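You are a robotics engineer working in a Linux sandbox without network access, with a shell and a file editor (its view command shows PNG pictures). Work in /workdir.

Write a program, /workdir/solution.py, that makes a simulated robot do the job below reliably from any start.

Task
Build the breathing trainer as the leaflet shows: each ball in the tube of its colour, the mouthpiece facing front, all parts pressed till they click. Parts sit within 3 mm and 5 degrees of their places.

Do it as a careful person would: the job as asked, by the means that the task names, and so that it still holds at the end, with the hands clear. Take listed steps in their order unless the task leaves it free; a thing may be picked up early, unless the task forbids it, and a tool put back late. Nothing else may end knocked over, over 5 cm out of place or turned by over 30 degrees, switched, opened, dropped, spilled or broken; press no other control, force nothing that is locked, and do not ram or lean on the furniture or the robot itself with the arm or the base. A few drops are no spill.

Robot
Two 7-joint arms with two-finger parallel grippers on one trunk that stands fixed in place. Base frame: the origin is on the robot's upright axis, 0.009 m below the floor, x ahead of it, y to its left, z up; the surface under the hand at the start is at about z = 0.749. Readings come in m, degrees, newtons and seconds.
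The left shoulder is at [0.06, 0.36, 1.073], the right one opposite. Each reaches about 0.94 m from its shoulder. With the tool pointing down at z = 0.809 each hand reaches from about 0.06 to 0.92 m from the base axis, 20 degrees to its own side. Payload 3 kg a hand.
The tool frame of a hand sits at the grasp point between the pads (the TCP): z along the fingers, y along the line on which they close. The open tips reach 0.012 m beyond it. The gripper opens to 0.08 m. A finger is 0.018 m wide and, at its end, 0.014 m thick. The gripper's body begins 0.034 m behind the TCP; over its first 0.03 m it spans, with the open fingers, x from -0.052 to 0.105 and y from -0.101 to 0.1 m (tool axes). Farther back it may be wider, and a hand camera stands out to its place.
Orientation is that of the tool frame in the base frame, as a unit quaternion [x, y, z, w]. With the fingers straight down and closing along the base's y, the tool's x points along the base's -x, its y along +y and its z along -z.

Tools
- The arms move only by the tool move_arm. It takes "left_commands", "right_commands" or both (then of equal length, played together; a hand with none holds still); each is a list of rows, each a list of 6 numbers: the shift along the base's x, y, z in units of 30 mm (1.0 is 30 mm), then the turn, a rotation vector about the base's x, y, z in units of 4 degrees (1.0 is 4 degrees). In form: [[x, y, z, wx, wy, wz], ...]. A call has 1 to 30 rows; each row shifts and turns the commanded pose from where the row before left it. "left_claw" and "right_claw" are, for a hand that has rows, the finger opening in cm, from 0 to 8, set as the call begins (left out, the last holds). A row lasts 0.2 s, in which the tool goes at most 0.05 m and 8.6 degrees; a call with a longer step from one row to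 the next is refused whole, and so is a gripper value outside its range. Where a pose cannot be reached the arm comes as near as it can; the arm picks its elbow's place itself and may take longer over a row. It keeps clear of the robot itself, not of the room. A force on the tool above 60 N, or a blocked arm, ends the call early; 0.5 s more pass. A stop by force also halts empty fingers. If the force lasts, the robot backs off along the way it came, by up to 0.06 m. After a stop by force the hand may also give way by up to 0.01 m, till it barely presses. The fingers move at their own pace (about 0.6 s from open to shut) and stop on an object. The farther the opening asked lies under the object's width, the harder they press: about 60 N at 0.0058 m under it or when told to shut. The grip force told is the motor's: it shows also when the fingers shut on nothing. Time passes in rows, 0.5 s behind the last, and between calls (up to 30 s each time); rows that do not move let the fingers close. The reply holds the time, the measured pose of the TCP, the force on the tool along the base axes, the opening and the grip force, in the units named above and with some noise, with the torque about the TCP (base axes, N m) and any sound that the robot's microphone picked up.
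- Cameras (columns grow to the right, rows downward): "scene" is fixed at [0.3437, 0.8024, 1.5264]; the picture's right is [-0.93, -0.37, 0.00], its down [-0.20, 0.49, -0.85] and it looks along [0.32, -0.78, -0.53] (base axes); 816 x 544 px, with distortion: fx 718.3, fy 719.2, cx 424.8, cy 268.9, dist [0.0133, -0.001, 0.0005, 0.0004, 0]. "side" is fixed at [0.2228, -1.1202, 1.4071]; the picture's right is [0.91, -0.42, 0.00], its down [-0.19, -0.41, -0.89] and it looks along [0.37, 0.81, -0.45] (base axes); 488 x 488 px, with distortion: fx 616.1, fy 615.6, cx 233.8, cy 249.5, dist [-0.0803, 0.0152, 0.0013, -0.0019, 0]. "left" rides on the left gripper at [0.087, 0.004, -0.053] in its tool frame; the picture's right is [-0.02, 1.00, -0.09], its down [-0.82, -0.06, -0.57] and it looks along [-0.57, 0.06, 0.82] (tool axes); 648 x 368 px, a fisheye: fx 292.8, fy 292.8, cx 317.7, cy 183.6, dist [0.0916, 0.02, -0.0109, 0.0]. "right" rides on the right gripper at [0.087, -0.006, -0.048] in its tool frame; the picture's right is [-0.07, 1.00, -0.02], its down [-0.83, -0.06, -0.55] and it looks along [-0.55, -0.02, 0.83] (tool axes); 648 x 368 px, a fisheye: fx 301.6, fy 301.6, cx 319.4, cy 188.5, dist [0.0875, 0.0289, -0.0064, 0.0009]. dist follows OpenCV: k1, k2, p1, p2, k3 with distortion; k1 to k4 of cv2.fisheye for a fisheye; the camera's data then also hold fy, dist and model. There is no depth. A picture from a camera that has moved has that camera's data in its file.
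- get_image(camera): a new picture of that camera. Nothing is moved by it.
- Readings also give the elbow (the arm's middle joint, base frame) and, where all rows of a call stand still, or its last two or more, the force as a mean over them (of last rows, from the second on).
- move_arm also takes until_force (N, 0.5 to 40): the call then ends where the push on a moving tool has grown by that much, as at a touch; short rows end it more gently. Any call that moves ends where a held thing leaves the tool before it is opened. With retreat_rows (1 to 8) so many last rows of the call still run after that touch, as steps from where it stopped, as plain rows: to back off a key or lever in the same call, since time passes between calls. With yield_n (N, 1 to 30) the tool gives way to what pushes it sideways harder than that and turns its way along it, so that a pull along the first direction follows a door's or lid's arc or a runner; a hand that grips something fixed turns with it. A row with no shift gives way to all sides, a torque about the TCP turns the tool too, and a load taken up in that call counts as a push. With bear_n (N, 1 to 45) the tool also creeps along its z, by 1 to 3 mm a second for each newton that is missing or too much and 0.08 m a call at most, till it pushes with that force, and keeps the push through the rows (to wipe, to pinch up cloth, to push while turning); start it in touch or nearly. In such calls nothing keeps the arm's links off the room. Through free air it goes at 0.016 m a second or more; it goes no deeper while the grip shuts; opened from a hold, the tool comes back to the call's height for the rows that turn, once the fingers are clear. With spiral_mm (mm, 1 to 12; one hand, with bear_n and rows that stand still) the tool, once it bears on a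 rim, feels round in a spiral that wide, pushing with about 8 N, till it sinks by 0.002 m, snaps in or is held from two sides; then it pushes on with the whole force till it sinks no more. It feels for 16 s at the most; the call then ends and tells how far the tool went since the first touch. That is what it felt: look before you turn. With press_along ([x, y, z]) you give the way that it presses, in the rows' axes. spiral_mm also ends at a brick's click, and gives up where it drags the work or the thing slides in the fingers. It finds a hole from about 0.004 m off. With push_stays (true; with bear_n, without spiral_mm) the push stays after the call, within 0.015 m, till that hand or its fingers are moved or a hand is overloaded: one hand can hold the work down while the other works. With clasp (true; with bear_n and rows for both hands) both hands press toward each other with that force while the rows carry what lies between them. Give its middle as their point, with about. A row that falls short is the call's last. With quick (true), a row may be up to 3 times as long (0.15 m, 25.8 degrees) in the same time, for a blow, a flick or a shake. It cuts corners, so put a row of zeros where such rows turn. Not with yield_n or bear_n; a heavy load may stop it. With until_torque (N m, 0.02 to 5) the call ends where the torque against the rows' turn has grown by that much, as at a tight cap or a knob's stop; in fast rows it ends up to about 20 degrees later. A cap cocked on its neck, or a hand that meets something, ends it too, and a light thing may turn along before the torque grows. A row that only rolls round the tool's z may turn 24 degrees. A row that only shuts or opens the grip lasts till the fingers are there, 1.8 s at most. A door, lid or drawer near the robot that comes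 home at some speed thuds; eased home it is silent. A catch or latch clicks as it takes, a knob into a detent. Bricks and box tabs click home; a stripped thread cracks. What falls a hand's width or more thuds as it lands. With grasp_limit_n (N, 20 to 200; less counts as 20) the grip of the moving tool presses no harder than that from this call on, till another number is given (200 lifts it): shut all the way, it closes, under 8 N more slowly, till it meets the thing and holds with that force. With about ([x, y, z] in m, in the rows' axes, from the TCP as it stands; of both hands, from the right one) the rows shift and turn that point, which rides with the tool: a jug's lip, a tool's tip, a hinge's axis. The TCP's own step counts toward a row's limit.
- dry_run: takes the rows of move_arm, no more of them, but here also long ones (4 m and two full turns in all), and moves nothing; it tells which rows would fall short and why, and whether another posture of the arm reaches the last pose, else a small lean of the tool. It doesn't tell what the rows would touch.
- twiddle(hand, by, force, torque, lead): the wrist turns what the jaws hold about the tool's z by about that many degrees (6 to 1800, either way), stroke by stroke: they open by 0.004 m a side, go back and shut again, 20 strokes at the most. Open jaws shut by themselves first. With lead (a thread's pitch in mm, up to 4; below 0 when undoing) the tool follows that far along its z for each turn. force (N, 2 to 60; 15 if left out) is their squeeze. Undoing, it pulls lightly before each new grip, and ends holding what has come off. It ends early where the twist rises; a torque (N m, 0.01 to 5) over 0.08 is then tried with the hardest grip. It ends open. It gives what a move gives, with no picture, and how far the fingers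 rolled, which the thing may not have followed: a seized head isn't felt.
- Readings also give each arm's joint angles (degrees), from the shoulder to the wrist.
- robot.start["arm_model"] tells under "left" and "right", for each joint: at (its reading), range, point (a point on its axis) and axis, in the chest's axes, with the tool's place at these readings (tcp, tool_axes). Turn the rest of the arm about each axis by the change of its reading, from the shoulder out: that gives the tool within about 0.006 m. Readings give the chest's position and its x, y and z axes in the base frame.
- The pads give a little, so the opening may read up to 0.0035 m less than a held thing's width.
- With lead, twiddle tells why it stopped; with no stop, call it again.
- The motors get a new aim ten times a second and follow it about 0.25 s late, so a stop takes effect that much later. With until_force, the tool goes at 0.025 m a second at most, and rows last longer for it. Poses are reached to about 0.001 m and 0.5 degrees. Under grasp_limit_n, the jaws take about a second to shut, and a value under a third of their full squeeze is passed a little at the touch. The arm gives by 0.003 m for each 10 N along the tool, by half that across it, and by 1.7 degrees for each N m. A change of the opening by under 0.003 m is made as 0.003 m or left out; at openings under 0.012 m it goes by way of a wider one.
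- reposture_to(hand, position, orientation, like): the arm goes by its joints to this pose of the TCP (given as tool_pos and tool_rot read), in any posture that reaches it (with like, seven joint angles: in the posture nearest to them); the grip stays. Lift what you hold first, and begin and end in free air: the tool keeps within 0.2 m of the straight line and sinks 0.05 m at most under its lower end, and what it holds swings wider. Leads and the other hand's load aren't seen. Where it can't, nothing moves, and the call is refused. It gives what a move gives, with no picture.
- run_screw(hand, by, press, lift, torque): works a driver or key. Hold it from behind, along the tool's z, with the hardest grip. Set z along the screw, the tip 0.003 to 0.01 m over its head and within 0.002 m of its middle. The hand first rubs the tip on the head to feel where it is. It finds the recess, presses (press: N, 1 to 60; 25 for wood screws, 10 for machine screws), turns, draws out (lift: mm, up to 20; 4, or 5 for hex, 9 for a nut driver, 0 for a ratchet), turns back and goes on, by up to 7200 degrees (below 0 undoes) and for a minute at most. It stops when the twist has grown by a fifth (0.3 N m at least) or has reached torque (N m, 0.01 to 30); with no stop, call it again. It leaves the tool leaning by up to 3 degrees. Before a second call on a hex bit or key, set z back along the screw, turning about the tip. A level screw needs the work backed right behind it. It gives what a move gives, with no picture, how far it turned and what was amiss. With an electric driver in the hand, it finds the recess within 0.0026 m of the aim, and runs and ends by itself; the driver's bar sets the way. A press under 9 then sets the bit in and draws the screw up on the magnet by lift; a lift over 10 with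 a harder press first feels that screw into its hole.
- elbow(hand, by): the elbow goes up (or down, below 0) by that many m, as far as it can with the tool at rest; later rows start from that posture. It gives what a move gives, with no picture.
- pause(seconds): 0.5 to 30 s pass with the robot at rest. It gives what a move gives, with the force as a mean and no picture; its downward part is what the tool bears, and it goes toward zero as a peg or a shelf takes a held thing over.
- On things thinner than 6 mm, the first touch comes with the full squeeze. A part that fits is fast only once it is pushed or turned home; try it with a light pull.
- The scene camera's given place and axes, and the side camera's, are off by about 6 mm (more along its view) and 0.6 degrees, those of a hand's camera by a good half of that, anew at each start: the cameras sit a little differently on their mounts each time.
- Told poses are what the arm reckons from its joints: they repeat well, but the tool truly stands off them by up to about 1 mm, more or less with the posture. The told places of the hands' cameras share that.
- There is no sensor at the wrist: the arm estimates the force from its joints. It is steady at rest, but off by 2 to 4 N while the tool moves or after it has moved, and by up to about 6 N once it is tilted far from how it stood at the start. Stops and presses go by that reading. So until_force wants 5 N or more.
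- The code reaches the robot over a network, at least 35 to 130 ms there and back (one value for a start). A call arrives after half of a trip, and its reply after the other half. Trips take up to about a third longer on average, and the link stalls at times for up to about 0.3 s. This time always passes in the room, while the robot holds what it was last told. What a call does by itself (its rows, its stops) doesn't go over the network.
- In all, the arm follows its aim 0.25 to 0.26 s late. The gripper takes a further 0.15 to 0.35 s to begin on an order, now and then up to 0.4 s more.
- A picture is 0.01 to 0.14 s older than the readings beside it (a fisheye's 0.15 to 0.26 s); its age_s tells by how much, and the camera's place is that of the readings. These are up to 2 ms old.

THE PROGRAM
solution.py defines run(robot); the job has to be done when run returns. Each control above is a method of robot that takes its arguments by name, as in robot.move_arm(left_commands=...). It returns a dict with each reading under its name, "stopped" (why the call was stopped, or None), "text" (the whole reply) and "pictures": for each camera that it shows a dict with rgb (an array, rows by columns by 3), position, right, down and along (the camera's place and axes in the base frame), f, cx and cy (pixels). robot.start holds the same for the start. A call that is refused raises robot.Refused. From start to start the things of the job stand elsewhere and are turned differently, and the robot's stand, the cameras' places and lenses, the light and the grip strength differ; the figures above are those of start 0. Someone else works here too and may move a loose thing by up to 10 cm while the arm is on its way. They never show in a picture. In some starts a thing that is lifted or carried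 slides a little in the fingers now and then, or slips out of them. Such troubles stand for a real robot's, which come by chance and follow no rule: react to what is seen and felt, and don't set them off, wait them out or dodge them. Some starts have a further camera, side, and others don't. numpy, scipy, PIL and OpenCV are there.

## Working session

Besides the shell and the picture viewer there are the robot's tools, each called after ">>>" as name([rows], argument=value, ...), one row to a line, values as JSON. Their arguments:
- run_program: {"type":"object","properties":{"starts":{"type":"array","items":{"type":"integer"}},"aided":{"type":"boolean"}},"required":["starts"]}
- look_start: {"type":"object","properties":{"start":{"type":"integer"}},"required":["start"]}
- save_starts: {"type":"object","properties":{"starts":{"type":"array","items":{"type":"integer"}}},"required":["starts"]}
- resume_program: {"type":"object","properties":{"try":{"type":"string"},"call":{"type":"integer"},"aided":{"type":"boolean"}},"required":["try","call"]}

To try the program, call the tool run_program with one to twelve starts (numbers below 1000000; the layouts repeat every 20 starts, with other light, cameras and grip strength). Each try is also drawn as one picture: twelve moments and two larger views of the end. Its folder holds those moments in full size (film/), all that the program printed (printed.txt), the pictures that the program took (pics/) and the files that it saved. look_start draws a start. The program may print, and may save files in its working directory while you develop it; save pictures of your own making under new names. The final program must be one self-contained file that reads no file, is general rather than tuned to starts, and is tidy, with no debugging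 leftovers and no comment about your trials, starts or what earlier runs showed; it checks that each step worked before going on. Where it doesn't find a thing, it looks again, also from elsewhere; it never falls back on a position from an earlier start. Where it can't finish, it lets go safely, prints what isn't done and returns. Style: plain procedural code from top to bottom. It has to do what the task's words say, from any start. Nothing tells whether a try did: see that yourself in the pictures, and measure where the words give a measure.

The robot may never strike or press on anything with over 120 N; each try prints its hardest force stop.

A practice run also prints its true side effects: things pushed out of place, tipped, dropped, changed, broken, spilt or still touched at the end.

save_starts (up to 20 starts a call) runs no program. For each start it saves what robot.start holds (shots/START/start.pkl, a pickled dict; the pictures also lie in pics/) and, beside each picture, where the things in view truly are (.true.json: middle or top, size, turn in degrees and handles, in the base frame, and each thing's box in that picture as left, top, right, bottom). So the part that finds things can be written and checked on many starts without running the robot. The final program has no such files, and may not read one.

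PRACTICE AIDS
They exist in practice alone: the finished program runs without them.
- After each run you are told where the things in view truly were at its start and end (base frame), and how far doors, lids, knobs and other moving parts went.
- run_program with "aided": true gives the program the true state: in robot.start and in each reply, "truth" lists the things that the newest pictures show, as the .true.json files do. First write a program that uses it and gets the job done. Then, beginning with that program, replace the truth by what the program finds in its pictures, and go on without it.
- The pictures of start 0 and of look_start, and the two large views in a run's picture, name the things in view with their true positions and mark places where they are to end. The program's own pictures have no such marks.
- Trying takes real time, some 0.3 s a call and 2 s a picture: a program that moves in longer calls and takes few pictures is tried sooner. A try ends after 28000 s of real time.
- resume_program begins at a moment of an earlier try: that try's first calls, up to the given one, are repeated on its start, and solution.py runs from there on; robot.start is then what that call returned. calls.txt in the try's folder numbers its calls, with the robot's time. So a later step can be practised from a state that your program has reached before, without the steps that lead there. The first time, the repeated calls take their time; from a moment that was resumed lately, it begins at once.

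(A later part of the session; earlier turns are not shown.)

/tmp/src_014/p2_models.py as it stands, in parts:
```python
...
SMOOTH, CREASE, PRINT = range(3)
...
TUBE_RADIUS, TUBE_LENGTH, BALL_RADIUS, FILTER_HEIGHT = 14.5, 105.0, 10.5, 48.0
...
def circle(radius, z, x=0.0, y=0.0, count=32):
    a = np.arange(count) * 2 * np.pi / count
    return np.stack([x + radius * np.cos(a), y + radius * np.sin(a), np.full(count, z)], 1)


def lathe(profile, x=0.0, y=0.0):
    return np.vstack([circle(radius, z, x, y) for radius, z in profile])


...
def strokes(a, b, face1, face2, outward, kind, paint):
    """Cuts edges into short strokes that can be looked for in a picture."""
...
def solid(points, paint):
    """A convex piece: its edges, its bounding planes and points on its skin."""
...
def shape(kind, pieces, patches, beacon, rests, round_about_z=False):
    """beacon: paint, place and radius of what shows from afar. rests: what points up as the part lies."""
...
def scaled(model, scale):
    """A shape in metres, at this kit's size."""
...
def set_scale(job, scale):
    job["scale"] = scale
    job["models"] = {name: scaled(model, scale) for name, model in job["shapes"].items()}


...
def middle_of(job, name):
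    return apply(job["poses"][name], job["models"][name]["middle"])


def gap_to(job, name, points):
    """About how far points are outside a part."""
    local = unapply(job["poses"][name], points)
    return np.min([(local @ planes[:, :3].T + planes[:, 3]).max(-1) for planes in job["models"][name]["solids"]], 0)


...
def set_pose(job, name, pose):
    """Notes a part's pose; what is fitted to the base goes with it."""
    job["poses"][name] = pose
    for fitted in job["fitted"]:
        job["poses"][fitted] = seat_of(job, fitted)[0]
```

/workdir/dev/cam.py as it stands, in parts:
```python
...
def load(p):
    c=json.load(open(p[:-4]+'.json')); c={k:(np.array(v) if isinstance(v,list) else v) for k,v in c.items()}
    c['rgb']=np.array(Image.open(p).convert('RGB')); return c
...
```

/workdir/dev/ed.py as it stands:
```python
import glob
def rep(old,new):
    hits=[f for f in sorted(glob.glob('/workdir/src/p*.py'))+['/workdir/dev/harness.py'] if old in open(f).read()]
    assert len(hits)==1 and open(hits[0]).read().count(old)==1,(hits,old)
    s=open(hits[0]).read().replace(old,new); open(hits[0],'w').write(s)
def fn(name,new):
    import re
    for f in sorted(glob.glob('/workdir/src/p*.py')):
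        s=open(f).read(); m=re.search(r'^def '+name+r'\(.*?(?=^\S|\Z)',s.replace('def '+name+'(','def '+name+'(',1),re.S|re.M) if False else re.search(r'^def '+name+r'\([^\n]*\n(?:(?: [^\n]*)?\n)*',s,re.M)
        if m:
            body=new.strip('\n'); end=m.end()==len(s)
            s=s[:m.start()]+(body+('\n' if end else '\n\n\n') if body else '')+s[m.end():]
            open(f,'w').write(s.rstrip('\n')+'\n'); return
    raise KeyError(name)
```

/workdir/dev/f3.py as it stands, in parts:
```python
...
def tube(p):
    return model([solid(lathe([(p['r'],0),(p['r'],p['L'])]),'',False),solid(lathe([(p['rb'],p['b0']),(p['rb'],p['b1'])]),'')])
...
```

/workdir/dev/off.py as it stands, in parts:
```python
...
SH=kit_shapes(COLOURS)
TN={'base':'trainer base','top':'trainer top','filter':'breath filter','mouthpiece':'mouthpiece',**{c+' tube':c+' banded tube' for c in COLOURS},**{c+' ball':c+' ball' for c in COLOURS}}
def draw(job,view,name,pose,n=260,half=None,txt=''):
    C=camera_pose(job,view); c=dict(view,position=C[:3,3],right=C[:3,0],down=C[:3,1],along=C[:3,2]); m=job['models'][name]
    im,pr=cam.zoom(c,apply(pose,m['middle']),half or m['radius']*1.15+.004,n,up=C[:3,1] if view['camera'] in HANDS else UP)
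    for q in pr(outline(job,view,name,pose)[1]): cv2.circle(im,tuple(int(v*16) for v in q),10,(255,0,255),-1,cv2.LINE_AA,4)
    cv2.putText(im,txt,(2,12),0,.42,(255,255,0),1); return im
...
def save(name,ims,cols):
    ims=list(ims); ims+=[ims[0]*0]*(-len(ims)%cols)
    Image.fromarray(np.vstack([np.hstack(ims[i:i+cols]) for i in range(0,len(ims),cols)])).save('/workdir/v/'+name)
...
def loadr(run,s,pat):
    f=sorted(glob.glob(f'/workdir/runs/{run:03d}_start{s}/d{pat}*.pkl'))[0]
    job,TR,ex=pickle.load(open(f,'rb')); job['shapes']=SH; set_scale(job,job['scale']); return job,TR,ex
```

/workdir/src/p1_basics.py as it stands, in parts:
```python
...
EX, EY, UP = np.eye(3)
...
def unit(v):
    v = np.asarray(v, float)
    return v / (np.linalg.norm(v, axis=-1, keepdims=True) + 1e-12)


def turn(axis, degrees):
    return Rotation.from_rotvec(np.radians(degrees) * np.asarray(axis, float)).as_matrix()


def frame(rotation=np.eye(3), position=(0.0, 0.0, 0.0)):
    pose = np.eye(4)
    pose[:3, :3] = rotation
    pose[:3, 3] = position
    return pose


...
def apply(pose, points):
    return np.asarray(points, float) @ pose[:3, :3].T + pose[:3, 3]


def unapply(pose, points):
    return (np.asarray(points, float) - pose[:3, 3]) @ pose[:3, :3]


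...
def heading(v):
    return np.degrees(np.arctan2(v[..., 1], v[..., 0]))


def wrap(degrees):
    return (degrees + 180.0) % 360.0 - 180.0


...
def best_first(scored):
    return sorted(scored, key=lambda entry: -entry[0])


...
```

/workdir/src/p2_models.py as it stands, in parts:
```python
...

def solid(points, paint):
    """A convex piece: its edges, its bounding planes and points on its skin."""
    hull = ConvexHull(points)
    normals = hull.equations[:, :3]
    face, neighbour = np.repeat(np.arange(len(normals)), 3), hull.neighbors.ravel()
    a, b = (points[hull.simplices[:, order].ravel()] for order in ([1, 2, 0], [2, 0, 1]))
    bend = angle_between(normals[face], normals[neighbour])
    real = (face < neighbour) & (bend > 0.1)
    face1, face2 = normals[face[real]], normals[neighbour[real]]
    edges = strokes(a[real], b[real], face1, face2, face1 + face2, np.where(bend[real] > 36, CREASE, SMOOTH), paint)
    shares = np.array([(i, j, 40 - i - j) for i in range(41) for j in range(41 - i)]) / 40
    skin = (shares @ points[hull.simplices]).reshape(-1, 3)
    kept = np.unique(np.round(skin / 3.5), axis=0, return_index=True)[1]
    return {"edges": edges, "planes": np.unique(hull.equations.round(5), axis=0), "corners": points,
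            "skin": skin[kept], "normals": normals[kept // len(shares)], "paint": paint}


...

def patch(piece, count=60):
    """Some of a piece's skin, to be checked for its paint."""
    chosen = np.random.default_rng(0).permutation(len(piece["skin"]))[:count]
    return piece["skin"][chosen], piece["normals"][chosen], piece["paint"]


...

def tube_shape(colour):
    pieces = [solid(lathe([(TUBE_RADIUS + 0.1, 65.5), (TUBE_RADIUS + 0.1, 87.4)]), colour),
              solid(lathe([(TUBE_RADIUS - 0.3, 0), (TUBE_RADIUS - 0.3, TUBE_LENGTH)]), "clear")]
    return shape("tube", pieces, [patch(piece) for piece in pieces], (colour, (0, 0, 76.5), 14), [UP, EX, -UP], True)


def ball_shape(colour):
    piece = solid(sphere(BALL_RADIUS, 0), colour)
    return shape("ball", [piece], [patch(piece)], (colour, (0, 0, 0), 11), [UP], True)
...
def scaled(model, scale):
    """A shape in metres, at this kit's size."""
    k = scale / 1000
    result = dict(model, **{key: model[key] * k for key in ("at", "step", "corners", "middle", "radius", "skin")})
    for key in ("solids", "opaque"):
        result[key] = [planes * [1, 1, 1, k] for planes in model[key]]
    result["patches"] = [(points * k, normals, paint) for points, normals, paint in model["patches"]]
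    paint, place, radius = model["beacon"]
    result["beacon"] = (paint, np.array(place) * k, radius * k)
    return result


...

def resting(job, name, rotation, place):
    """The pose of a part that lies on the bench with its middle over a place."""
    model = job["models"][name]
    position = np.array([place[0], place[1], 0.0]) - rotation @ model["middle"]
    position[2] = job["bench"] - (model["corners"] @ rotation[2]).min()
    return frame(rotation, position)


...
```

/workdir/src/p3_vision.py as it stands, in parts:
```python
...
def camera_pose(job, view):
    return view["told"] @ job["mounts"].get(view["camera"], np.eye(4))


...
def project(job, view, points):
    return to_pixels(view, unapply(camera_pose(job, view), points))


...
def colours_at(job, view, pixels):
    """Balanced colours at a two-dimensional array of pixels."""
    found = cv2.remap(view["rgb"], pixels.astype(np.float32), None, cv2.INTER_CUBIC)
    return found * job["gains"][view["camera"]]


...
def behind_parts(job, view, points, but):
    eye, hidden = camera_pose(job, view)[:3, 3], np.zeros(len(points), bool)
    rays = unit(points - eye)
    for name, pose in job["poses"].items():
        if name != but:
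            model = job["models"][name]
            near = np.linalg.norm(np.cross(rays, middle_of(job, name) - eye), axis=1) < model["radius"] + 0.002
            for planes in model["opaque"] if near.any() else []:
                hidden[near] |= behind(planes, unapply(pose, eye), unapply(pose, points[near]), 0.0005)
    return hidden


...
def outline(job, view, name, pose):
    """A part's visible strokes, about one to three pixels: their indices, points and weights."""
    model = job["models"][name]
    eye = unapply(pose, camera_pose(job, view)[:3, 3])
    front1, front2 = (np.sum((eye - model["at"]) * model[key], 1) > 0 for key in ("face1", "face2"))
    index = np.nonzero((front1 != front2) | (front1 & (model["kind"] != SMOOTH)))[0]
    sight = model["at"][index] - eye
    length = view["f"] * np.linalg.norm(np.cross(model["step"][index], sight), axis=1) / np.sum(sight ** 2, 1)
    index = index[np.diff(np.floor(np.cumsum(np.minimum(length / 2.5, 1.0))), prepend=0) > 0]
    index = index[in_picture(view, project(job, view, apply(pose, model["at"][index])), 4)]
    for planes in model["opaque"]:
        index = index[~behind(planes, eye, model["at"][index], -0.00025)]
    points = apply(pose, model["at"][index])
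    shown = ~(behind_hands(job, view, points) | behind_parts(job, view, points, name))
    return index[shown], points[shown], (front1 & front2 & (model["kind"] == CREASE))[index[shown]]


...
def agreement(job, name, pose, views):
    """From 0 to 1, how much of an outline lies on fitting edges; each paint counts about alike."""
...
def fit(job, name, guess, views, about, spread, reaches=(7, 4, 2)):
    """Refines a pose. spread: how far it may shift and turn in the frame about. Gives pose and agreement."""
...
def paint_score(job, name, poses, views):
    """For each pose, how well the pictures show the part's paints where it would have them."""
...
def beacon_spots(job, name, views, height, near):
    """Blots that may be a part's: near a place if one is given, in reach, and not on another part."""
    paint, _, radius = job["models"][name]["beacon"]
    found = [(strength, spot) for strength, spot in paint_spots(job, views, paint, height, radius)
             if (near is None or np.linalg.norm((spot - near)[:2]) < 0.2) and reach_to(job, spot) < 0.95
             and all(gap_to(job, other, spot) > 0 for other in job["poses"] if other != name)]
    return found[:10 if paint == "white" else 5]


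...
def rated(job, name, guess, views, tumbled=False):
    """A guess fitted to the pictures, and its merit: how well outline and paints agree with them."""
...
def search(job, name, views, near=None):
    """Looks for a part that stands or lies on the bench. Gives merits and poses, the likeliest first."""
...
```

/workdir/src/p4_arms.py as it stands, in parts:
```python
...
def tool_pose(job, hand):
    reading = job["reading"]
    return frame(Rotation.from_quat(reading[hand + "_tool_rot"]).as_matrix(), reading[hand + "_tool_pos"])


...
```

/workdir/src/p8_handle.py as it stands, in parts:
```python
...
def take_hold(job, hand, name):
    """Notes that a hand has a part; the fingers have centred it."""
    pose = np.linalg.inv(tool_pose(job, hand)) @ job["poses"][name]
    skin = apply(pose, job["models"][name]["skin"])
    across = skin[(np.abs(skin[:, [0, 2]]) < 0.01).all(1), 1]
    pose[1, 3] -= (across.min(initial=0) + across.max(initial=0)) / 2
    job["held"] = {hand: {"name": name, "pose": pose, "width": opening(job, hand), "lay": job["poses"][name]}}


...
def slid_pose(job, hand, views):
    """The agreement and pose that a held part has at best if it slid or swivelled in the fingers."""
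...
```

```bash
cd /workdir && awk '$1>=960' runs/016_start11/trace.txt | cut -c1-200; echo; awk '$1>=945' runs/016_start14/trace.txt | cut -c1-200; echo;  awk '$1>=470 && $1<=870' runs/016_start15/trace.txt | cut -c1-200
```

```text
 964  inspect -> mouthpiece 0.72 at (659.2 -257.2 740.9) tilt 0 err(-0.6 0.2 0.4) tilt 0/0 yaw -147/-146 
 964  plan_route -> mouthpiece 0.5 right handover=False at(-0.0 -14.6 34.7) (651.2 -244.9 775.5) lean 20 yaw 123 
 977   measure_hold -> mouthpiece 0.53 w27.4 f31 err(-1.1 -0.0 0.5) tilt 0/0 yaw -147/-146 v1 slid 0.56  
 982    measure_hold -> mouthpiece 0.65 w27.4 f31 err(-1.0 -0.4 -0.4) tilt 0/0 yaw -90/-89 v1 slid 0.57  
 992     inspect -> base 0.64 at (643.7 30.3 740.9) tilt 0 err(-0.3 0.3 -0.0) tilt 0/0 yaw -90/-89 
 995    check_base -> 0.41 n111 err(-0.3 0.3 -0.0) tilt 0/0 yaw -90/-89 
 997   line_up -> right(594.3 29.9 833.5) lean 20 yaw -179 
 998   stopped row 6 (right hand): the force on the tool changed by as much as was a (594.4 30.2 845.8)
1006   press -> limit 12 above lowest 2.3 f 2 
1022    measure_hold -> mouthpiece 0.67 w27.0 f31 err(-0.4 0.2 0.7) tilt 0/2 yaw -90/-90 v3 slid 0.67  
1035     inspect -> base 0.64 at (644.2 30.2 740.7) tilt 0 err(0.2 0.2 -0.2) tilt 0/0 yaw -90/-90 
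1038    check_base -> 0.44 n755 err(0.2 0.2 -0.2) tilt 0/0 yaw -90/-90 
1040   line_up -> right(594.5 30.0 832.1) lean 20 yaw -180 
1041   stopped row 7 (right hand): the force on the tool changed by as much as was a (594.2 30.9 844.2)
1047   press -> limit 12 above lowest -1.1 f 2 
1051    heard snap [0, 14]
1056   press -> limit 50.0 above lowest 3.8 f 4 
1059  insert -> True [4s]
1070  is_seated -> mouthpiece True 0.63 err(-0.5 -1.1 -0.1) tilt 0/1 yaw -90/-89 
1070 free_hands 
1077  !! reposture_to 
1079 FINAL yellowt(0.2 0.0 -0.5) tilt 0/0 redtube(0.2 0.0 -0.5) tilt 0/0 greentu(0.2 -0.0 -0.5) tilt 0/0 yellowb(0.2 -1.0 -0.5) redball(0.2 0.0 -0.5) greenba(0.2 -1.0 -0.5) top(0.2 0.0 0.0) tilt 0/0 y
1079 cpu 129

 946  inspect -> mouthpiece 0.73 at (600.3 -260.8 764.2) tilt 139 err(-0.5 -0.3 1.0) tilt 139/138 yaw 150/151 
 946  plan_route -> mouthpiece 4.8 right handover=True at(0.0 0.0 8.5) (599.5 -266.4 757.7) lean 21 yaw -106 [7s]
 961   measure_hold -> mouthpiece 0.82 w30.8 f61 err(-0.7 0.4 0.9) tilt 139/139 yaw 150/150 v1 slid 0.73  
 961  hand_over right
 973   measure_hold -> mouthpiece 0.83 w30.8 f61 err(-0.2 2.2 0.0) tilt 70/70 yaw 9/9 v2 slid 0.83  
 989    measure_hold -> mouthpiece 0.51 w28.7 f61 err(0.1 1.0 1.8) tilt 0/1 yaw -91/-92 v1 slid 0.67 ALARM 
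1001    measure_hold -> mouthpiece 0.66 w28.7 f61 err(-1.0 1.1 1.2) tilt 0/2 yaw -91/-92 v3 slid 0.66  
1004    check_base -> 0.62 n865 err(-0.5 0.8 0.3) tilt 0/0 yaw -91/-91 
1006   line_up -> left(589.2 139.5 834.4) lean 20 yaw -1 
1007   stopped row 11 (left hand): the force on the tool changed by as much as was a (589.0 138.5 840.8)
1012    heard snap [21, 1]
1016   press -> limit 50.0 above lowest 4.4 f 2 
1019  insert -> True 
1030  is_seated -> mouthpiece True 0.40 err(-0.1 1.7 -1.5) tilt 0/2 yaw -91/-92 
1030 free_hands 
1036 FINAL yellowt(0.2 -0.3 -0.0) tilt 0/0 redtube(1.0 -0.2 -0.0) tilt 0/0 greentu(0.4 -0.3 -0.0) tilt 0/0 yellowb(0.2 -0.3 -0.0) redball(0.0 -0.2 -0.0) greenba(-0.6 -0.3 -0.0) top(0.9 -0.5 -0.7) tilt
1036 cpu 125

 478  is_seated -> red tube True 0.46 err(0.1 -1.1 -0.3) tilt 0/0 
 478 fit_part green tube
 498   search_tumbled -> [0.35, 0.22] 
 498  inspect -> green tube 0.37 at (737.4 123.8 736.7) tilt 0 err(0.4 -0.2 0.7) tilt 0/0 [6s]
 544   search_tumbled -> [0.33, 0.33] 
 574   search_tumbled -> [0.32, 0.31] 
 574  inspect -> green tube 0.32 at (943.1 587.2 864.9) tilt 159 err(186.4 462.5 24.6) tilt 159/0 [9s]
 594   search_tumbled -> [0.29, 0.28] 
 614   search_tumbled -> [0.23, 0.23] 
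 614  inspect -> green tube 0.28 at (970.2 597.5 834.9) tilt 148 err(205.0 473.5 -1.1) tilt 148/0 [9s]
 639  !! reposture_to 
 683   search_tumbled -> [0.21, 0.17] 
 683  inspect -> green tube 0.43 at (737.2 124.7 736.3) tilt 0 err(0.1 0.7 0.4) tilt 0/0 [4s]
 703   search_tumbled -> [0.29, 0.29] 
 723   search_tumbled -> [0.28, 0.23] 
 723  inspect -> green tube 0.28 at (982.6 576.5 824.1) tilt 140 err(210.9 454.6 -7.2) tilt 140/0 [8s]
 748  !! reposture_to 
 792   search_tumbled -> [0.21, 0.2] 
 792  inspect -> green tube 0.43 at (737.2 124.7 736.2) tilt 0 err(0.2 0.7 0.2) tilt 0/0 [5s]
 812   search_tumbled -> [0.32, 0.22] 
 832   search_tumbled -> [0.3, 0.3] 
 853   search_tumbled -> [0.28, 0.26] 
 853  inspect -> green tube 0.28 at (970.5 616.6 832.9) tilt 147 err(205.0 487.1 -2.6) tilt 147/0 [11s]
 853  plan_route -> green tube 0.0 left handover=False at(0.0 0.0 94.7) (737.2 124.7 830.9) lean 0 yaw 30 [5s]
 866   measure_hold -> green tube 0.67 w30.0 f45 err(-0.1 -0.2 0.2) tilt 0/0 v1 slid 0.41  
```

```bash
cd /workdir && cat dev/x_ball.py && cat > /tmp/a.py <<'EOF'
exec(open('/workdir/dev/off.py').read())
ims=[]
job,TR,(n,r)=loadr(16,15,'0498_insp'); print(r[0])
for v in r[2]: ims.append(draw(job,v,n,r[1],txt='%.2f'%agreement(job,n,r[1],[v])))
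print(paint_score(job,n,r[1][None],r[2]),job['gains'])
job,TR,(n,r)=loadr(16,12,'0806_insp'); print(r[0])
for v in r[2][:4]: ims.append(draw(job,v,n,r[1],half=.16))
save('a.png',ims,4)
EOF
python3 /tmp/a.py
```

```text
def run(robot):
    job=start_job(robot); h='right'
    def T(n='red ball'):
        r=call(job,'get_image',camera='scene'); return next((np.array(t['centre']) for t in r['truth'] if t['name']==n),None)
    job['bench']=T()[2]-.011
    for height,pace in ((.02,0),(.02,.01),(.02,.02),(.13,0),(.13,.01),(.04,.03)):
        b=T()
        if b is None or b[2]<.7: break
        t=frame(tool_rotation(0),b+.006*UP); set_fingers(job,h,.04); steer(job,h,shifted(t,.1*UP)); steer(job,h,t); grip(job,h,'ball',.0215)
        steer(job,h,shifted(t,.1*UP)); a=frame(tool_rotation(0),(.72,-.40,job['bench']+.017+height)); steer(job,h,shifted(a,.03*UP)); steer(job,h,a)
        a[:3,:3]=tool_rotation(90); steer(job,h,a)
        r=call(job,'move_arm',right_commands=[[0,pace/.03,0,0,0,0]]*6,right_claw=3.0); out=[]
        for k in range(4):
            p=T(); out.append((round(job['reading']['time']-r['time'],1),None if p is None else p[:2].tolist())); call(job,'pause',seconds=.5+k)
        print(height,pace,out)
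0.3730080086768951
[0.334] {'right': array([0.003, 0.004, 0.003], dtype=float32), 'left': array([0.003, 0.003, 0.003], dtype=float32)}
0.061061611018823056
```

View /workdir/v/a.png

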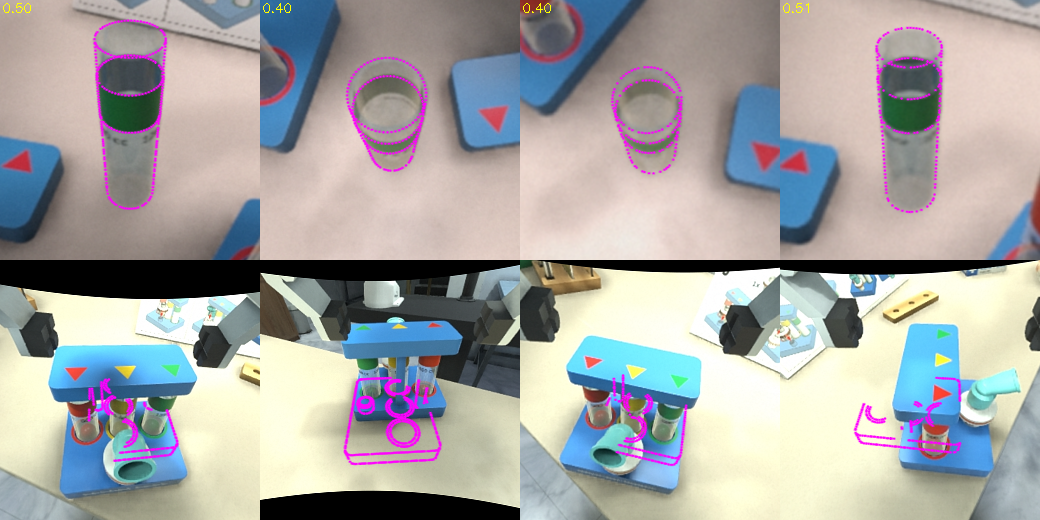

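```bash
cd /workdir && cp -r src /tmp/src_016 && cat > dev/t10.py <<'EOF'
# merits of true and false tubes over inspect dumps
exec(open('/workdir/dev/off.py').read())
tr,fa=[],[]
fs=sorted(glob.glob('/workdir/runs/01[46]_*/d*inspect*tube.pkl'))
for f in fs[int(sys.argv[1])::2]:
    job,TR,(n,r)=pickle.load(open(f,'rb')); job['shapes']=SH; set_scale(job,job['scale'])
    if not r[2]: continue
    tag=f.split('runs/')[1][:-4].replace('_inspect','').replace('_start',':')
    t=np.array(TR[TN[n]]['centre']); m=job['models'][n]['middle']
    found=[rated(job,n,r[1],r[2][:2])]+search(job,n,r[2][:2])
    good=lambda p:np.linalg.norm(apply(p,m)-t)<.006
    a=[x for x,p in found if good(p)]; b=[(x,np.linalg.norm(apply(p,m)-t)) for x,p in found if not good(p)]
    if a: tr.append((round(max(a),2),tag))
    if b: fa.append((round(max(b)[0],2),round(max(b)[1]*1000),tag))
print(len(tr),sorted(tr)[:5],np.median([x[0] for x in tr])); print(sorted(fa)[::-1][:5])
EOF
export OMP_NUM_THREADS=1 OPENBLAS_NUM_THREADS=1; (python3 dev/t10.py 0 & python3 dev/t10.py 1; wait)
cat > /tmp/e.py <<'EOF'
exec(open('/workdir/dev/ed.py').read())
rep('def solid(points, paint):','def solid(points, paint, sharpest=180):')
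rep('real = (face < neighbour) & (bend > 0.1)','real = (face < neighbour) & (bend > 0.1) & (bend < sharpest)')
rep('''def patch(piece''','''def hoop(z, outward, paint, facing):
    """A border of a tube's band, seen from outside (facing 1) or through the wall (facing -1)."""
    points, normals = circle(TUBE_RADIUS + 0.1, z), circle(facing, 0)
    return {"edges": strokes(points, np.roll(points, -1, 0), normals, normals, circle(0, outward),
                             np.full(len(points), PRINT), paint)}


def patch(piece''')
fn('tube_shape','''
def tube_shape(colour):
    band = solid(lathe([(TUBE_RADIUS + 0.1, 65.5), (TUBE_RADIUS + 0.1, 87.4)]), colour, 36)
    wall = solid(lathe([(TUBE_RADIUS - 0.3, 0), (TUBE_RADIUS - 0.3, TUBE_LENGTH)]), "clear")
    hoops = [hoop(z, outward, paint, facing)
             for z, outward in ((65.5, -1), (87.4, 1)) for paint, facing in ((colour, 1), ("clear", -1))]
    return shape("tube", [band, wall] + hoops, [patch(band), patch(wall)], (colour, (0, 0, 76.5), 14), [UP, EX, -UP], True)
''')
EOF
python3 /tmp/e.py; (python3 dev/t10.py 0 & python3 dev/t10.py 1; wait)
```

```text
35 [(0.45, '014:6/d0393_yellow_tube'), (0.47, '014:8/d0584_red_tube'), (0.47, '016:15/d0683_green_tube'), (0.5, '014:8/d0490_red_tube'), (0.5, '016:15/d0792_green_tube')] 0.62
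[(0.54, 48, '016:11/d0236_green_tube'), (0.52, 116, '016:13/d0296_yellow_tube'), (0.5, 580, '014:1/d0466_green_tube'), (0.5, 515, '014:6/d0590_green_tube'), (0.5, 49, '016:11/d0574_green_tube')]
35 [(0.39, '016:15/d0498_green_tube'), (0.49, '014:0/d0203_red_tube'), (0.51, '014:6/d0423_yellow_tube'), (0.52, '014:6/d0549_green_tube'), (0.52, '014:8/d0553_red_tube')] 0.64
[(0.58, 46, '014:7/d0201_yellow_tube'), (0.56, 50, '016:15/d0321_yellow_tube'), (0.56, 6, '014:9/d0202_red_tube'), (0.53, 781, '016:12/d0365_green_tube'), (0.48, 478, '016:11/d0202_green_tube')]
35 [(0.62, '014:6/d0393_yellow_tube'), (0.64, '016:15/d0683_green_tube'), (0.67, '014:8/d0584_red_tube'), (0.67, '016:15/d0792_green_tube'), (0.68, '014:4/d0411_red_tube')] 0.78
[(0.64, 49, '014:3/d0351_red_tube'), (0.64, 48, '016:11/d0236_green_tube'), (0.63, 48, '016:11/d0574_green_tube'), (0.63, 48, '014:5/d0201_green_tube'), (0.63, 46, '014:7/d0351_yellow_tube')]
35 [(0.54, '016:15/d0498_green_tube'), (0.65, '014:6/d0423_yellow_tube'), (0.67, '014:0/d0203_red_tube'), (0.69, '014:3/d0289_yellow_tube'), (0.69, '016:14/d0464_green_tube')] 0.78
[(0.69, 47, '014:5/d0235_green_tube'), (0.65, 49, '016:11/d0318_yellow_tube'), (0.65, 46, '014:7/d0201_yellow_tube'), (0.61, 50, '016:15/d0321_yellow_tube'), (0.61, 46, '014:9/d0202_red_tube')]
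```

```bash
cd /workdir && cat > dev/t10.py <<'EOF'
# merits of true and false tubes over inspect dumps
exec(open('/workdir/dev/off.py').read())
tr,fa,mg=[],[],[]
fs=sorted(glob.glob('/workdir/runs/01[46]_*/d*inspect*tube.pkl'))
for f in fs[int(sys.argv[1])::2]:
    job,TR,(n,r)=pickle.load(open(f,'rb')); job['shapes']=SH; set_scale(job,job['scale'])
    if not r[2]: continue
    tag=f.split('runs/')[1][:-9].replace('_inspect','').replace('_start',':')
    t=np.array(TR[TN[n]]['centre']); m=job['models'][n]['middle']; V=r[2][:2]
    found=best_first([rated(job,n,r[1],V)]+search(job,n,V,t))
    d=[(round(x,2),round(1000*np.linalg.norm(apply(p,m)-t))) for x,p in found]
    a=[x for x,e in d if e<8]; b=[(x,e,tag) for x,e in d if e>=8 and not 43<e<53]
    if a: tr.append((max(a),tag))
    if b: fa.append(max(b))
    fl=found[0][1]@frame(turn(EX,180),(0,0,.153*job['scale']))
    if abs(fl[2,2])<.3: mg.append((round(found[0][0]-rated(job,n,fl,V)[0],2),d[0],tag))
print(len(tr),sorted(tr)[:3],np.median([x[0] for x in tr])); print(sorted(fa)[::-1][:5]); print(sorted(mg)[:4],np.median([x[0] for x in mg]))
EOF
export OMP_NUM_THREADS=1 OPENBLAS_NUM_THREADS=1; (python3 dev/t10.py 0 & python3 dev/t10.py 1; wait)
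cat > dev/t11.py <<'EOF'
# own-view hold checks
exec(open('/workdir/dev/off.py').read())
fs=sorted(glob.glob('/workdir/runs/016_*/d*hold*.pkl'))
for f in fs[int(sys.argv[1])::2]:
    job,TR,(n,h,V)=pickle.load(open(f,'rb')); job['shapes']=SH; set_scale(job,job['scale'])
    if len(V)>1: continue
    tag=f.split('runs/')[1][:-4].replace('_hold','').replace('_start',':'); tool=tool_pose(job,h); p0=tool@job['held'][h]['pose']
    pose,agreed=fit(job,n,p0,V,tool,[0.0001]*3+[0.02]*3,(3,2)); rival,slid=slid_pose(job,h,V)
    pts=outline(job,V[0],n,p0)[1]; rays=unit(pts-camera_pose(job,V[0])[:3,3]); mv=apply(slid@np.linalg.inv(p0),pts)-pts
    lat=np.linalg.norm(np.cross(rays,mv),axis=1); m=job['models'][n]['middle']; t=np.array(TR[TN[n]]['centre'])
    if rival>agreed+.05: print(f"{tag:28s} {agreed:.2f} {rival:.2f} lat mean {1000*lat.mean():.1f} max {1000*lat.max():.1f} move {1000*np.linalg.norm(mv,axis=1).max():.1f} err0",(1000*(apply(p0,m)-t)).round(1),'errslid',(1000*(apply(slid,m)-t)).round(1))
EOF
(python3 dev/t11.py 0 & python3 dev/t11.py 1; wait) | sort
```

```text
35 [(0.54, '016:15/d0498_green'), (0.65, '014:6/d0423_yellow'), (0.67, '014:0/d0203_red')] 0.78
[(0.58, 53, '016:14/d0284_yellow'), (0.4, 501, '014:6/d0886_green'), (0.39, 501, '014:6/d1162_green'), (0.35, 501, '016:15/d0723_green'), (0.35, 59, '014:4/d0324_yellow')]
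[(0.01, (0.32, 41), '014:6/d0986_green'), (0.04, (0.26, 573), '014:6/d1358_green'), (0.05, (0.3, 563), '014:6/d0769_green'), (0.07, (0.35, 16), '014:6/d1220_green')] 0.21
35 [(0.62, '014:6/d0393_yellow'), (0.64, '016:15/d0683_green'), (0.67, '014:8/d0584_red')] 0.78
[(0.46, 116, '016:13/d0296_yellow'), (0.43, 149, '014:6/d1379_green'), (0.43, 23, '014:6/d0590_green'), (0.41, 502, '014:6/d0944_green'), (0.4, 501, '014:6/d1173_green')]
[(-0.04, (0.3, 547), '014:6/d1488_green'), (0.01, (0.43, 149), '014:6/d1379_green'), (0.1, (0.35, 19), '014:6/d1008_green'), (0.12, (0.35, 18), '014:6/d1241_green')] 0.22
016:10/d0475_green_tube      0.77 0.83 lat mean 0.5 max 0.9 move 1.3 err0 [-0.   0.6  0.6] errslid [0.6 0.7 1.8]
016:10/d0480_green_tube      0.75 0.84 lat mean 0.5 max 1.1 move 2.0 err0 [ 0.3 -0.   0.7] errslid [0.4 1.2 2.2]
016:10/d0748_filter          0.54 0.63 lat mean 6.4 max 14.5 move 19.0 err0 [-0.5 -0.4 -0.2] errslid [-11.6   0.7   3.7]
016:10/d0821_mouthpiece      0.61 0.66 lat mean 0.6 max 1.1 move 2.9 err0 [0.1 0.2 0.8] errslid [ 2.5 -0.9 -0.5]
016:11/d0336_yellow_tube     0.49 0.55 lat mean 7.1 max 13.3 move 16.8 err0 [-0.5 -0.4  1.7] errslid [-11.    4.7  -3.9]
016:13/d0220_top             0.52 0.89 lat mean 0.9 max 1.3 move 2.5 err0 [-0.2 -0.6 -0.3] errslid [-1.   0.6  1.6]
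016:13/d0238_top             0.77 0.89 lat mean 0.4 max 0.9 move 1.1 err0 [-0.7  0.1  0.5] errslid [-0.6  0.1  1.5]
016:13/d0248_top             0.73 0.84 lat mean 0.4 max 1.3 move 1.6 err0 [-0.5  0.2  0.5] errslid [-0.4  0.2  2. ]
016:13/d0255_top             0.76 0.87 lat mean 0.4 max 0.8 move 0.9 err0 [-0.4  0.3  0.9] errslid [-0.3  0.3  1.8]
016:13/d0265_top             0.74 0.85 lat mean 0.4 max 0.8 move 1.0 err0 [-0.4 -0.5  0.4] errslid [-0.3 -0.5  1.3]
016:13/d0275_top             0.73 0.85 lat mean 0.4 max 1.0 move 1.2 err0 [-1.4  0.1 -0.1] errslid [-1.3  0.1  1.1]
016:13/d0282_top             0.75 0.86 lat mean 0.5 max 0.8 move 1.1 err0 [-0.9 -0.2  0.1] errslid [-0.7 -0.2  1.1]
016:13/d0310_top             0.00 0.07 lat mean 22.3 max 24.7 move 24.7 err0 [-116.4   42.9   20.3] errslid [-110.3   52.8   42.1]
016:14/d0338_yellow_tube     0.35 0.70 lat mean 14.5 max 18.1 move 18.8 err0 [-1.4 -0.4 19.9] errslid [-1.1 -0.3  1.1]
016:14/d0418_red_tube        0.76 0.86 lat mean 0.6 max 1.3 move 2.2 err0 [-0.2  1.1  0.9] errslid [1.2 0.8 2.7]
016:14/d0483_green_tube      0.78 0.86 lat mean 0.8 max 1.3 move 1.6 err0 [0.6 0.5 0.1] errslid [0.3 0.2 1.6]
016:14/d0689_top             0.18 0.91 lat mean 4.1 max 5.6 move 6.1 err0 [-0.6  0.1  5.9] errslid [-0.5  0.  -0.2]
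016:14/d0799_top             0.79 0.84 lat mean 0.7 max 1.0 move 1.5 err0 [-0.2  0.7  0.1] errslid [-0.2  0.5 -0.3]
016:14/d0866_filter          0.56 0.63 lat mean 5.2 max 10.1 move 14.9 err0 [0.2 0.2 0.3] errslid [-0.3  1.9  3.4]
016:14/d0871_filter          0.56 0.62 lat mean 4.5 max 9.9 move 13.5 err0 [-0.5 -0.2  0.7] errslid [-8.1 -0.8  4.3]
016:14/d0989_mouthpiece      0.54 0.67 lat mean 0.8 max 1.0 move 1.5 err0 [0.1 1.  1.8] errslid [-1.4  1.1  1.5]
016:15/d0265_yellow_tube     0.78 0.87 lat mean 0.7 max 1.0 move 3.3 err0 [-0.1 -1.1 -0.1] errslid [0.3 1.3 4. ]
016:15/d0285_yellow_tube     0.75 0.81 lat mean 1.1 max 2.0 move 3.4 err0 [ 0.   1.3 -0. ] errslid [ 0.7 -0.7  5.8]
016:15/d0364_yellow_tube     0.71 0.78 lat mean 0.3 max 0.6 move 0.8 err0 [ 0.8 -1.  -0.2] errslid [ 0.2 -0.9  0.4]
016:15/d1181_filter          0.53 0.59 lat mean 3.6 max 7.5 move 8.9 err0 [0.1 0.2 0.3] errslid [ 0.  -2.   3.1]
016:15/d1187_filter          0.54 0.61 lat mean 6.5 max 11.1 move 16.5 err0 [ 0.1 -0.9  0.6] errslid [-7.4  1.3  4.4]
016:15/d1237_mouthpiece      0.28 0.37 lat mean 0.6 max 1.4 move 1.5 err0 [ 0.1 -1.1  1. ] errslid [ 0.2 -1.   1. ]
016:15/d1261_mouthpiece      0.26 0.38 lat mean 0.9 max 1.8 move 3.6 err0 [-1.1 -0.7  0. ] errslid [-3.4 -0.1  1.4]
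016:15/d1331_mouthpiece      0.45 0.50 lat mean 6.2 max 11.2 move 15.0 err0 [-0.7 -1.2  1.1] errslid [-6.   0.2  2.8]
016:15/d1414_mouthpiece      0.38 0.51 lat mean 7.6 max 22.1 move 38.2 err0 [-0.4 -0.8  0.5] errslid [-6.   1.1 -7.8]
016:15/d1466_mouthpiece      0.39 0.49 lat mean 7.0 max 12.5 move 19.1 err0 [-0.1 -1.2  0.4] errslid [-8.4  1.1 -0.9]
016:15/d1696_mouthpiece      0.30 0.49 lat mean 7.1 max 11.9 move 15.7 err0 [-0.9 -1.8  0.7] errslid [-7.5  0.2  2.1]
016:15/d1717_mouthpiece      0.34 0.42 lat mean 3.2 max 7.5 move 20.9 err0 [-0.2 -1.6  1. ] errslid [ -8.    0.9 -11.4]
```

```bash
cd /workdir && cat > /tmp/a.py <<'EOF'
exec(open('/workdir/dev/off.py').read())
ims=[]
for s,p in ((15,'1237_hold'),(15,'1696_hold'),(15,'1717_hold'),(12,'0708_hold'),(10,'0748_hold'),(14,'0871_hold'),(15,'1187_hold'),(10,'0849_hold')):
    job,TR,(n,h,V)=loadr(16,s,p); pose=tool_pose(job,h)@job['held'][h]['pose']; v=V[0]
    ims.append(draw(job,v,n,pose,txt='%.2f'%agreement(job,n,pose,[v])))
    if n=='mouthpiece':
        P,N,_=job['models'][n]['patches'][1]; W=apply(pose,P); ok=np.sum((N@pose[:3,:3].T)*unit(camera_pose(job,v)[:3,3]-W),1)>.2
        print(np.percentile(cv2.cvtColor(colours_at(job,v,project(job,v,W[ok][None])).astype('f'),cv2.COLOR_RGB2HSV)[0],[10,50,90],axis=0).T.round(2).tolist(),v['noise'])
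save('a.png',ims,4)
EOF
python3 /tmp/a.py
```

```text
[[0.0, 137.78, 151.7], [0.0, 0.33, 0.46], [0.0, 0.14, 0.25]] 0.66168576
[[0.0, 160.52, 161.63], [0.0, 0.38, 0.4], [0.0, 0.42, 0.57]] 0.7798433
[[0.0, 162.51, 165.34], [0.0, 0.35, 0.43], [0.0, 0.39, 0.54]] 0.74222016
[[177.74, 183.83, 184.54], [0.43, 0.48, 0.5], [0.1, 0.13, 0.15]] 0.8788167
[[175.41, 181.13, 183.59], [0.33, 0.36, 0.39], [0.2, 0.52, 0.58]] 1.2532908
```

View /workdir/v/a.png

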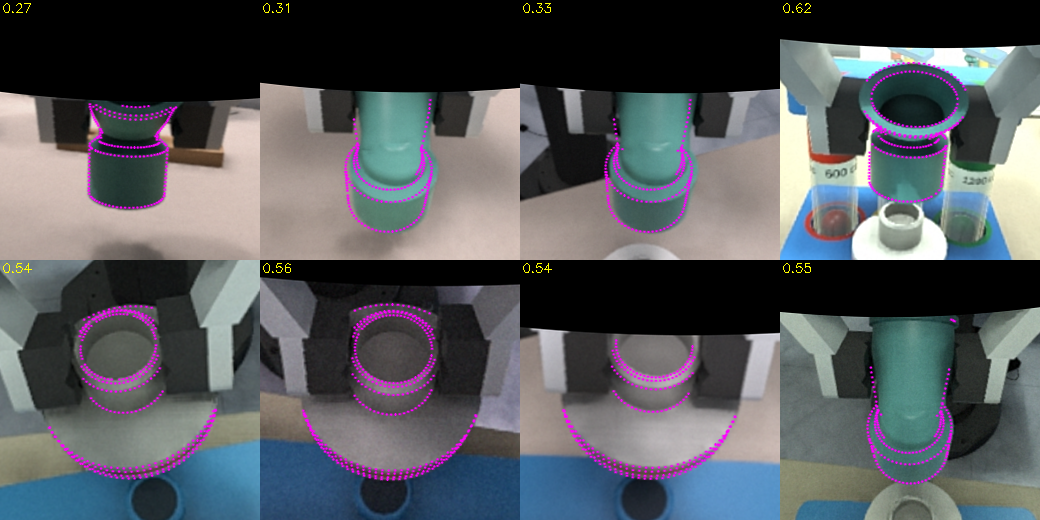

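```bash
cd /workdir && cat > /tmp/e.py <<'EOF'
exec(open('/workdir/dev/ed.py').read())
# ---- assembled model
rep('''    for key in ("solids", "opaque"):
        result[key] = [planes * [1, 1, 1, k] for planes in model[key]]
''','''    for key in ("solids", "opaque"):
        result[key] = [planes * [1, 1, 1, k] for planes in model[key]]
    result["screens"] = result["opaque"]
''')
rep('''def resting(job''','''def set_fitted(job, names, unproven=()):
    """Notes what is fitted to the base. From now on it is seen as part of the base; unproven parts only hide it."""
    base = scaled(job["shapes"]["base"], job["scale"])
    job["fitted"] = list(dict.fromkeys([*names, *unproven]))
    set_pose(job, "base", job["poses"]["base"])
    for name in job["fitted"]:
        model, seat = job["models"][name], unapply(job["poses"]["base"], job["poses"][name][:3, 3])
        base["screens"] = base["screens"] + [planes @ frame(position=-seat) for planes in model["opaque"]]
        if name not in unproven and "ball" not in name:
            for key in ("at", "step", "face1", "face2", "outward", "kind", "paint"):
                base[key] = np.concatenate([base[key], model[key] + seat if key == "at" else model[key]])
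            base["patches"] += [(points + seat, normals, paint) for points, normals, paint in model["patches"]
                                if paint != "clear"]
    job["models"]["base"] = base


def resting(job''')
rep('''    for planes in model["opaque"]:
        index''','''    for planes in model["screens"]:
        index''')
rep('''        if name != but:
            model''','''        if name != but and not (but == "base" and name in job["fitted"]):
            model''')
rep('''             and all(gap_to(job, other, spot) > 0 for other in job["poses"] if other != name)]''',
'''             and (name == "base" or all(gap_to(job, other, spot) > 0 for other in job["poses"] if other != name))]''')
rep('''    skin = apply(pose, job["models"][name]["skin"])
    across = skin[(np.abs(skin[:, [0, 2]]) < 0.01).all(1), 1]''','''    edges = apply(pose, job["models"][name]["at"])
    across = edges[(np.abs(edges[:, [0, 2]]) < 0.01).all(1), 1]''')
EOF
python3 /tmp/e.py; cat > dev/t12.py <<'EOF'
# base search on assembled trainer
exec(open('/workdir/dev/off.py').read())
fs=[f for f in sorted(glob.glob('/workdir/runs/01[46]_*/d*seated*.pkl')) if any(k in f for k in('top','filter','mouth','green_tube'))]+glob.glob('/workdir/runs/016_start12/d0806*')
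for f in fs[int(sys.argv[1])::2]:
    job,TR,(n,V)=pickle.load(open(f,'rb')); job['shapes']=SH; set_scale(job,job['scale'])
    if n=='base': V=V[2][:2]; n='mouthpiece'
    tag=f.split('runs/')[1][:-4].replace('_seated','').replace('_start',':'); t=TR['trainer base']; out=''
    for un in ([n],[]):
        set_fitted(job,job['fitted'],un); t0=time.time()
        r=search(job,'base',V,middle_of(job,'base'))
        e=[np.linalg.norm(p[:2,3]-t['centre'][:2])*1000+abs(wrap(heading(p[:3,0])-t['yaw'])) for x,p in r]
        out+=f" | track {rated(job,'base',job['poses']['base'],V)[0]:.2f} found {r[0][0]:.2f} e{e[0]:3.0f} false {max([x[0] for x,d in zip(r,e) if d>5]+[0]):.2f} {time.time()-t0:.0f}s"
    print(f'{tag:26s}',out)
EOF
export OMP_NUM_THREADS=1 OPENBLAS_NUM_THREADS=1; (python3 dev/t12.py 0 & python3 dev/t12.py 1; wait) | sort
```

```text
014:0/d0489_green_tube      | track 0.74 found 0.71 e  1 false 0.06 0s | track 0.75 found 0.74 e  1 false 0.06 1s
014:1/d0512_green_tube      | track 0.74 found 0.73 e  1 false 0.17 1s | track 0.75 found 0.75 e  1 false 0.06 1s
014:3/d0487_green_tube      | track 0.73 found 0.14 e 41 false 0.14 1s | track 0.73 found 0.20 e 39 false 0.20 1s
014:3/d0689_top             | track 0.69 found 0.11 e 15 false 0.11 1s | track 0.72 found 0.17 e 44 false 0.17 2s
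014:4/d0531_green_tube      | track 0.74 found 0.17 e 36 false 0.17 1s | track 0.75 found 0.22 e 34 false 0.22 1s
014:4/d0737_top             | track 0.72 found 0.06 e158 false 0.06 1s | track 0.73 found 0.19 e 45 false 0.19 1s
014:4/d0806_filter          | track 0.70 found 0.13 e 99 false 0.13 1s | track 0.69 found 0.13 e 97 false 0.13 2s
014:4/d0910_mouthpiece      | track 0.63 found 0.10 e119 false 0.10 1s | track 0.64 found 0.07 e119 false 0.07 2s
014:5/d0560_green_tube      | track 0.73 found 0.23 e 28 false 0.23 1s | track 0.73 found 0.24 e 20 false 0.24 1s
014:7/d0587_green_tube      | track 0.68 found 0.08 e 38 false 0.08 1s | track 0.69 found 0.13 e  7 false 0.13 1s
014:8/d0840_green_tube      | track 0.76 found 0.11 e 41 false 0.11 1s | track 0.76 found 0.76 e  1 false 0.06 1s
014:9/d0586_green_tube      | track 0.71 found 0.29 e 11 false 0.29 1s | track 0.73 found 0.71 e  2 false 0.06 1s
016:10/d0511_green_tube     | track 0.68 found 0.68 e  1 false 0.07 1s | track 0.69 found 0.69 e  1 false 0.06 1s
016:10/d0720_top            | track 0.73 found 0.18 e 35 false 0.18 1s | track 0.76 found 0.20 e 28 false 0.20 2s
016:10/d0797_filter         | track 0.74 found 0.17 e 60 false 0.17 1s | track 0.71 found 0.13 e 64 false 0.13 1s
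016:10/d0885_mouthpiece     | track 0.65 found 0.09 e103 false 0.09 1s | track 0.64 found 0.07 e101 false 0.07 2s
016:11/d0650_green_tube     | track 0.77 found 0.77 e  1 false 0.06 1s | track 0.78 found 0.78 e  1 false 0.06 1s
016:11/d0883_top            | track 0.75 found 0.19 e 51 false 0.19 1s | track 0.76 found 0.76 e  2 false 0.18 1s
016:11/d0948_filter         | track 0.74 found 0.13 e 82 false 0.13 1s | track 0.72 found 0.17 e 92 false 0.17 1s
016:11/d1070_mouthpiece     | track 0.71 found 0.08 e 34 false 0.08 1s | track 0.71 found 0.10 e 39 false 0.10 2s
016:12/d0415_green_tube     | track 0.73 found 0.73 e  1 false 0.08 1s | track 0.74 found 0.74 e  1 false 0.06 1s
016:12/d0613_top            | track 0.74 found 0.75 e  1 false 0.05 1s | track 0.74 found 0.74 e  1 false 0.18 1s
016:12/d0679_filter         | track 0.63 found 0.63 e  1 false 0.05 1s | track 0.65 found 0.09 e 44 false 0.09 1s
016:12/d0806_inspect_base   | track 0.15 found 0.05 e331 false 0.05 1s | track 0.13 found 0.04 e325 false 0.04 1s
016:14/d0513_green_tube     | track 0.75 found 0.35 e  9 false 0.35 1s | track 0.75 found 0.24 e 28 false 0.24 1s
016:14/d0843_top            | track 0.75 found 0.08 e 43 false 0.08 1s | track 0.76 found 0.19 e 46 false 0.19 1s
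016:14/d0935_filter         | track 0.71 found 0.08 e 80 false 0.08 1s | track 0.69 found 0.08 e 35 false 0.08 1s
016:14/d1030_mouthpiece     | track 0.69 found 0.10 e 91 false 0.10 2s | track 0.67 found 0.12 e115 false 0.12 2s
016:15/d0897_green_tube     | track 0.70 found 0.70 e  1 false 0.16 1s | track 0.72 found 0.72 e  1 false 0.22 1s
016:15/d1095_top            | track 0.67 found 0.16 e 43 false 0.16 1s | track 0.70 found 0.16 e 42 false 0.16 1s
016:15/d1213_filter         | track 0.66 found 0.14 e 73 false 0.14 1s | track 0.65 found 0.13 e 77 false 0.13 1s
```

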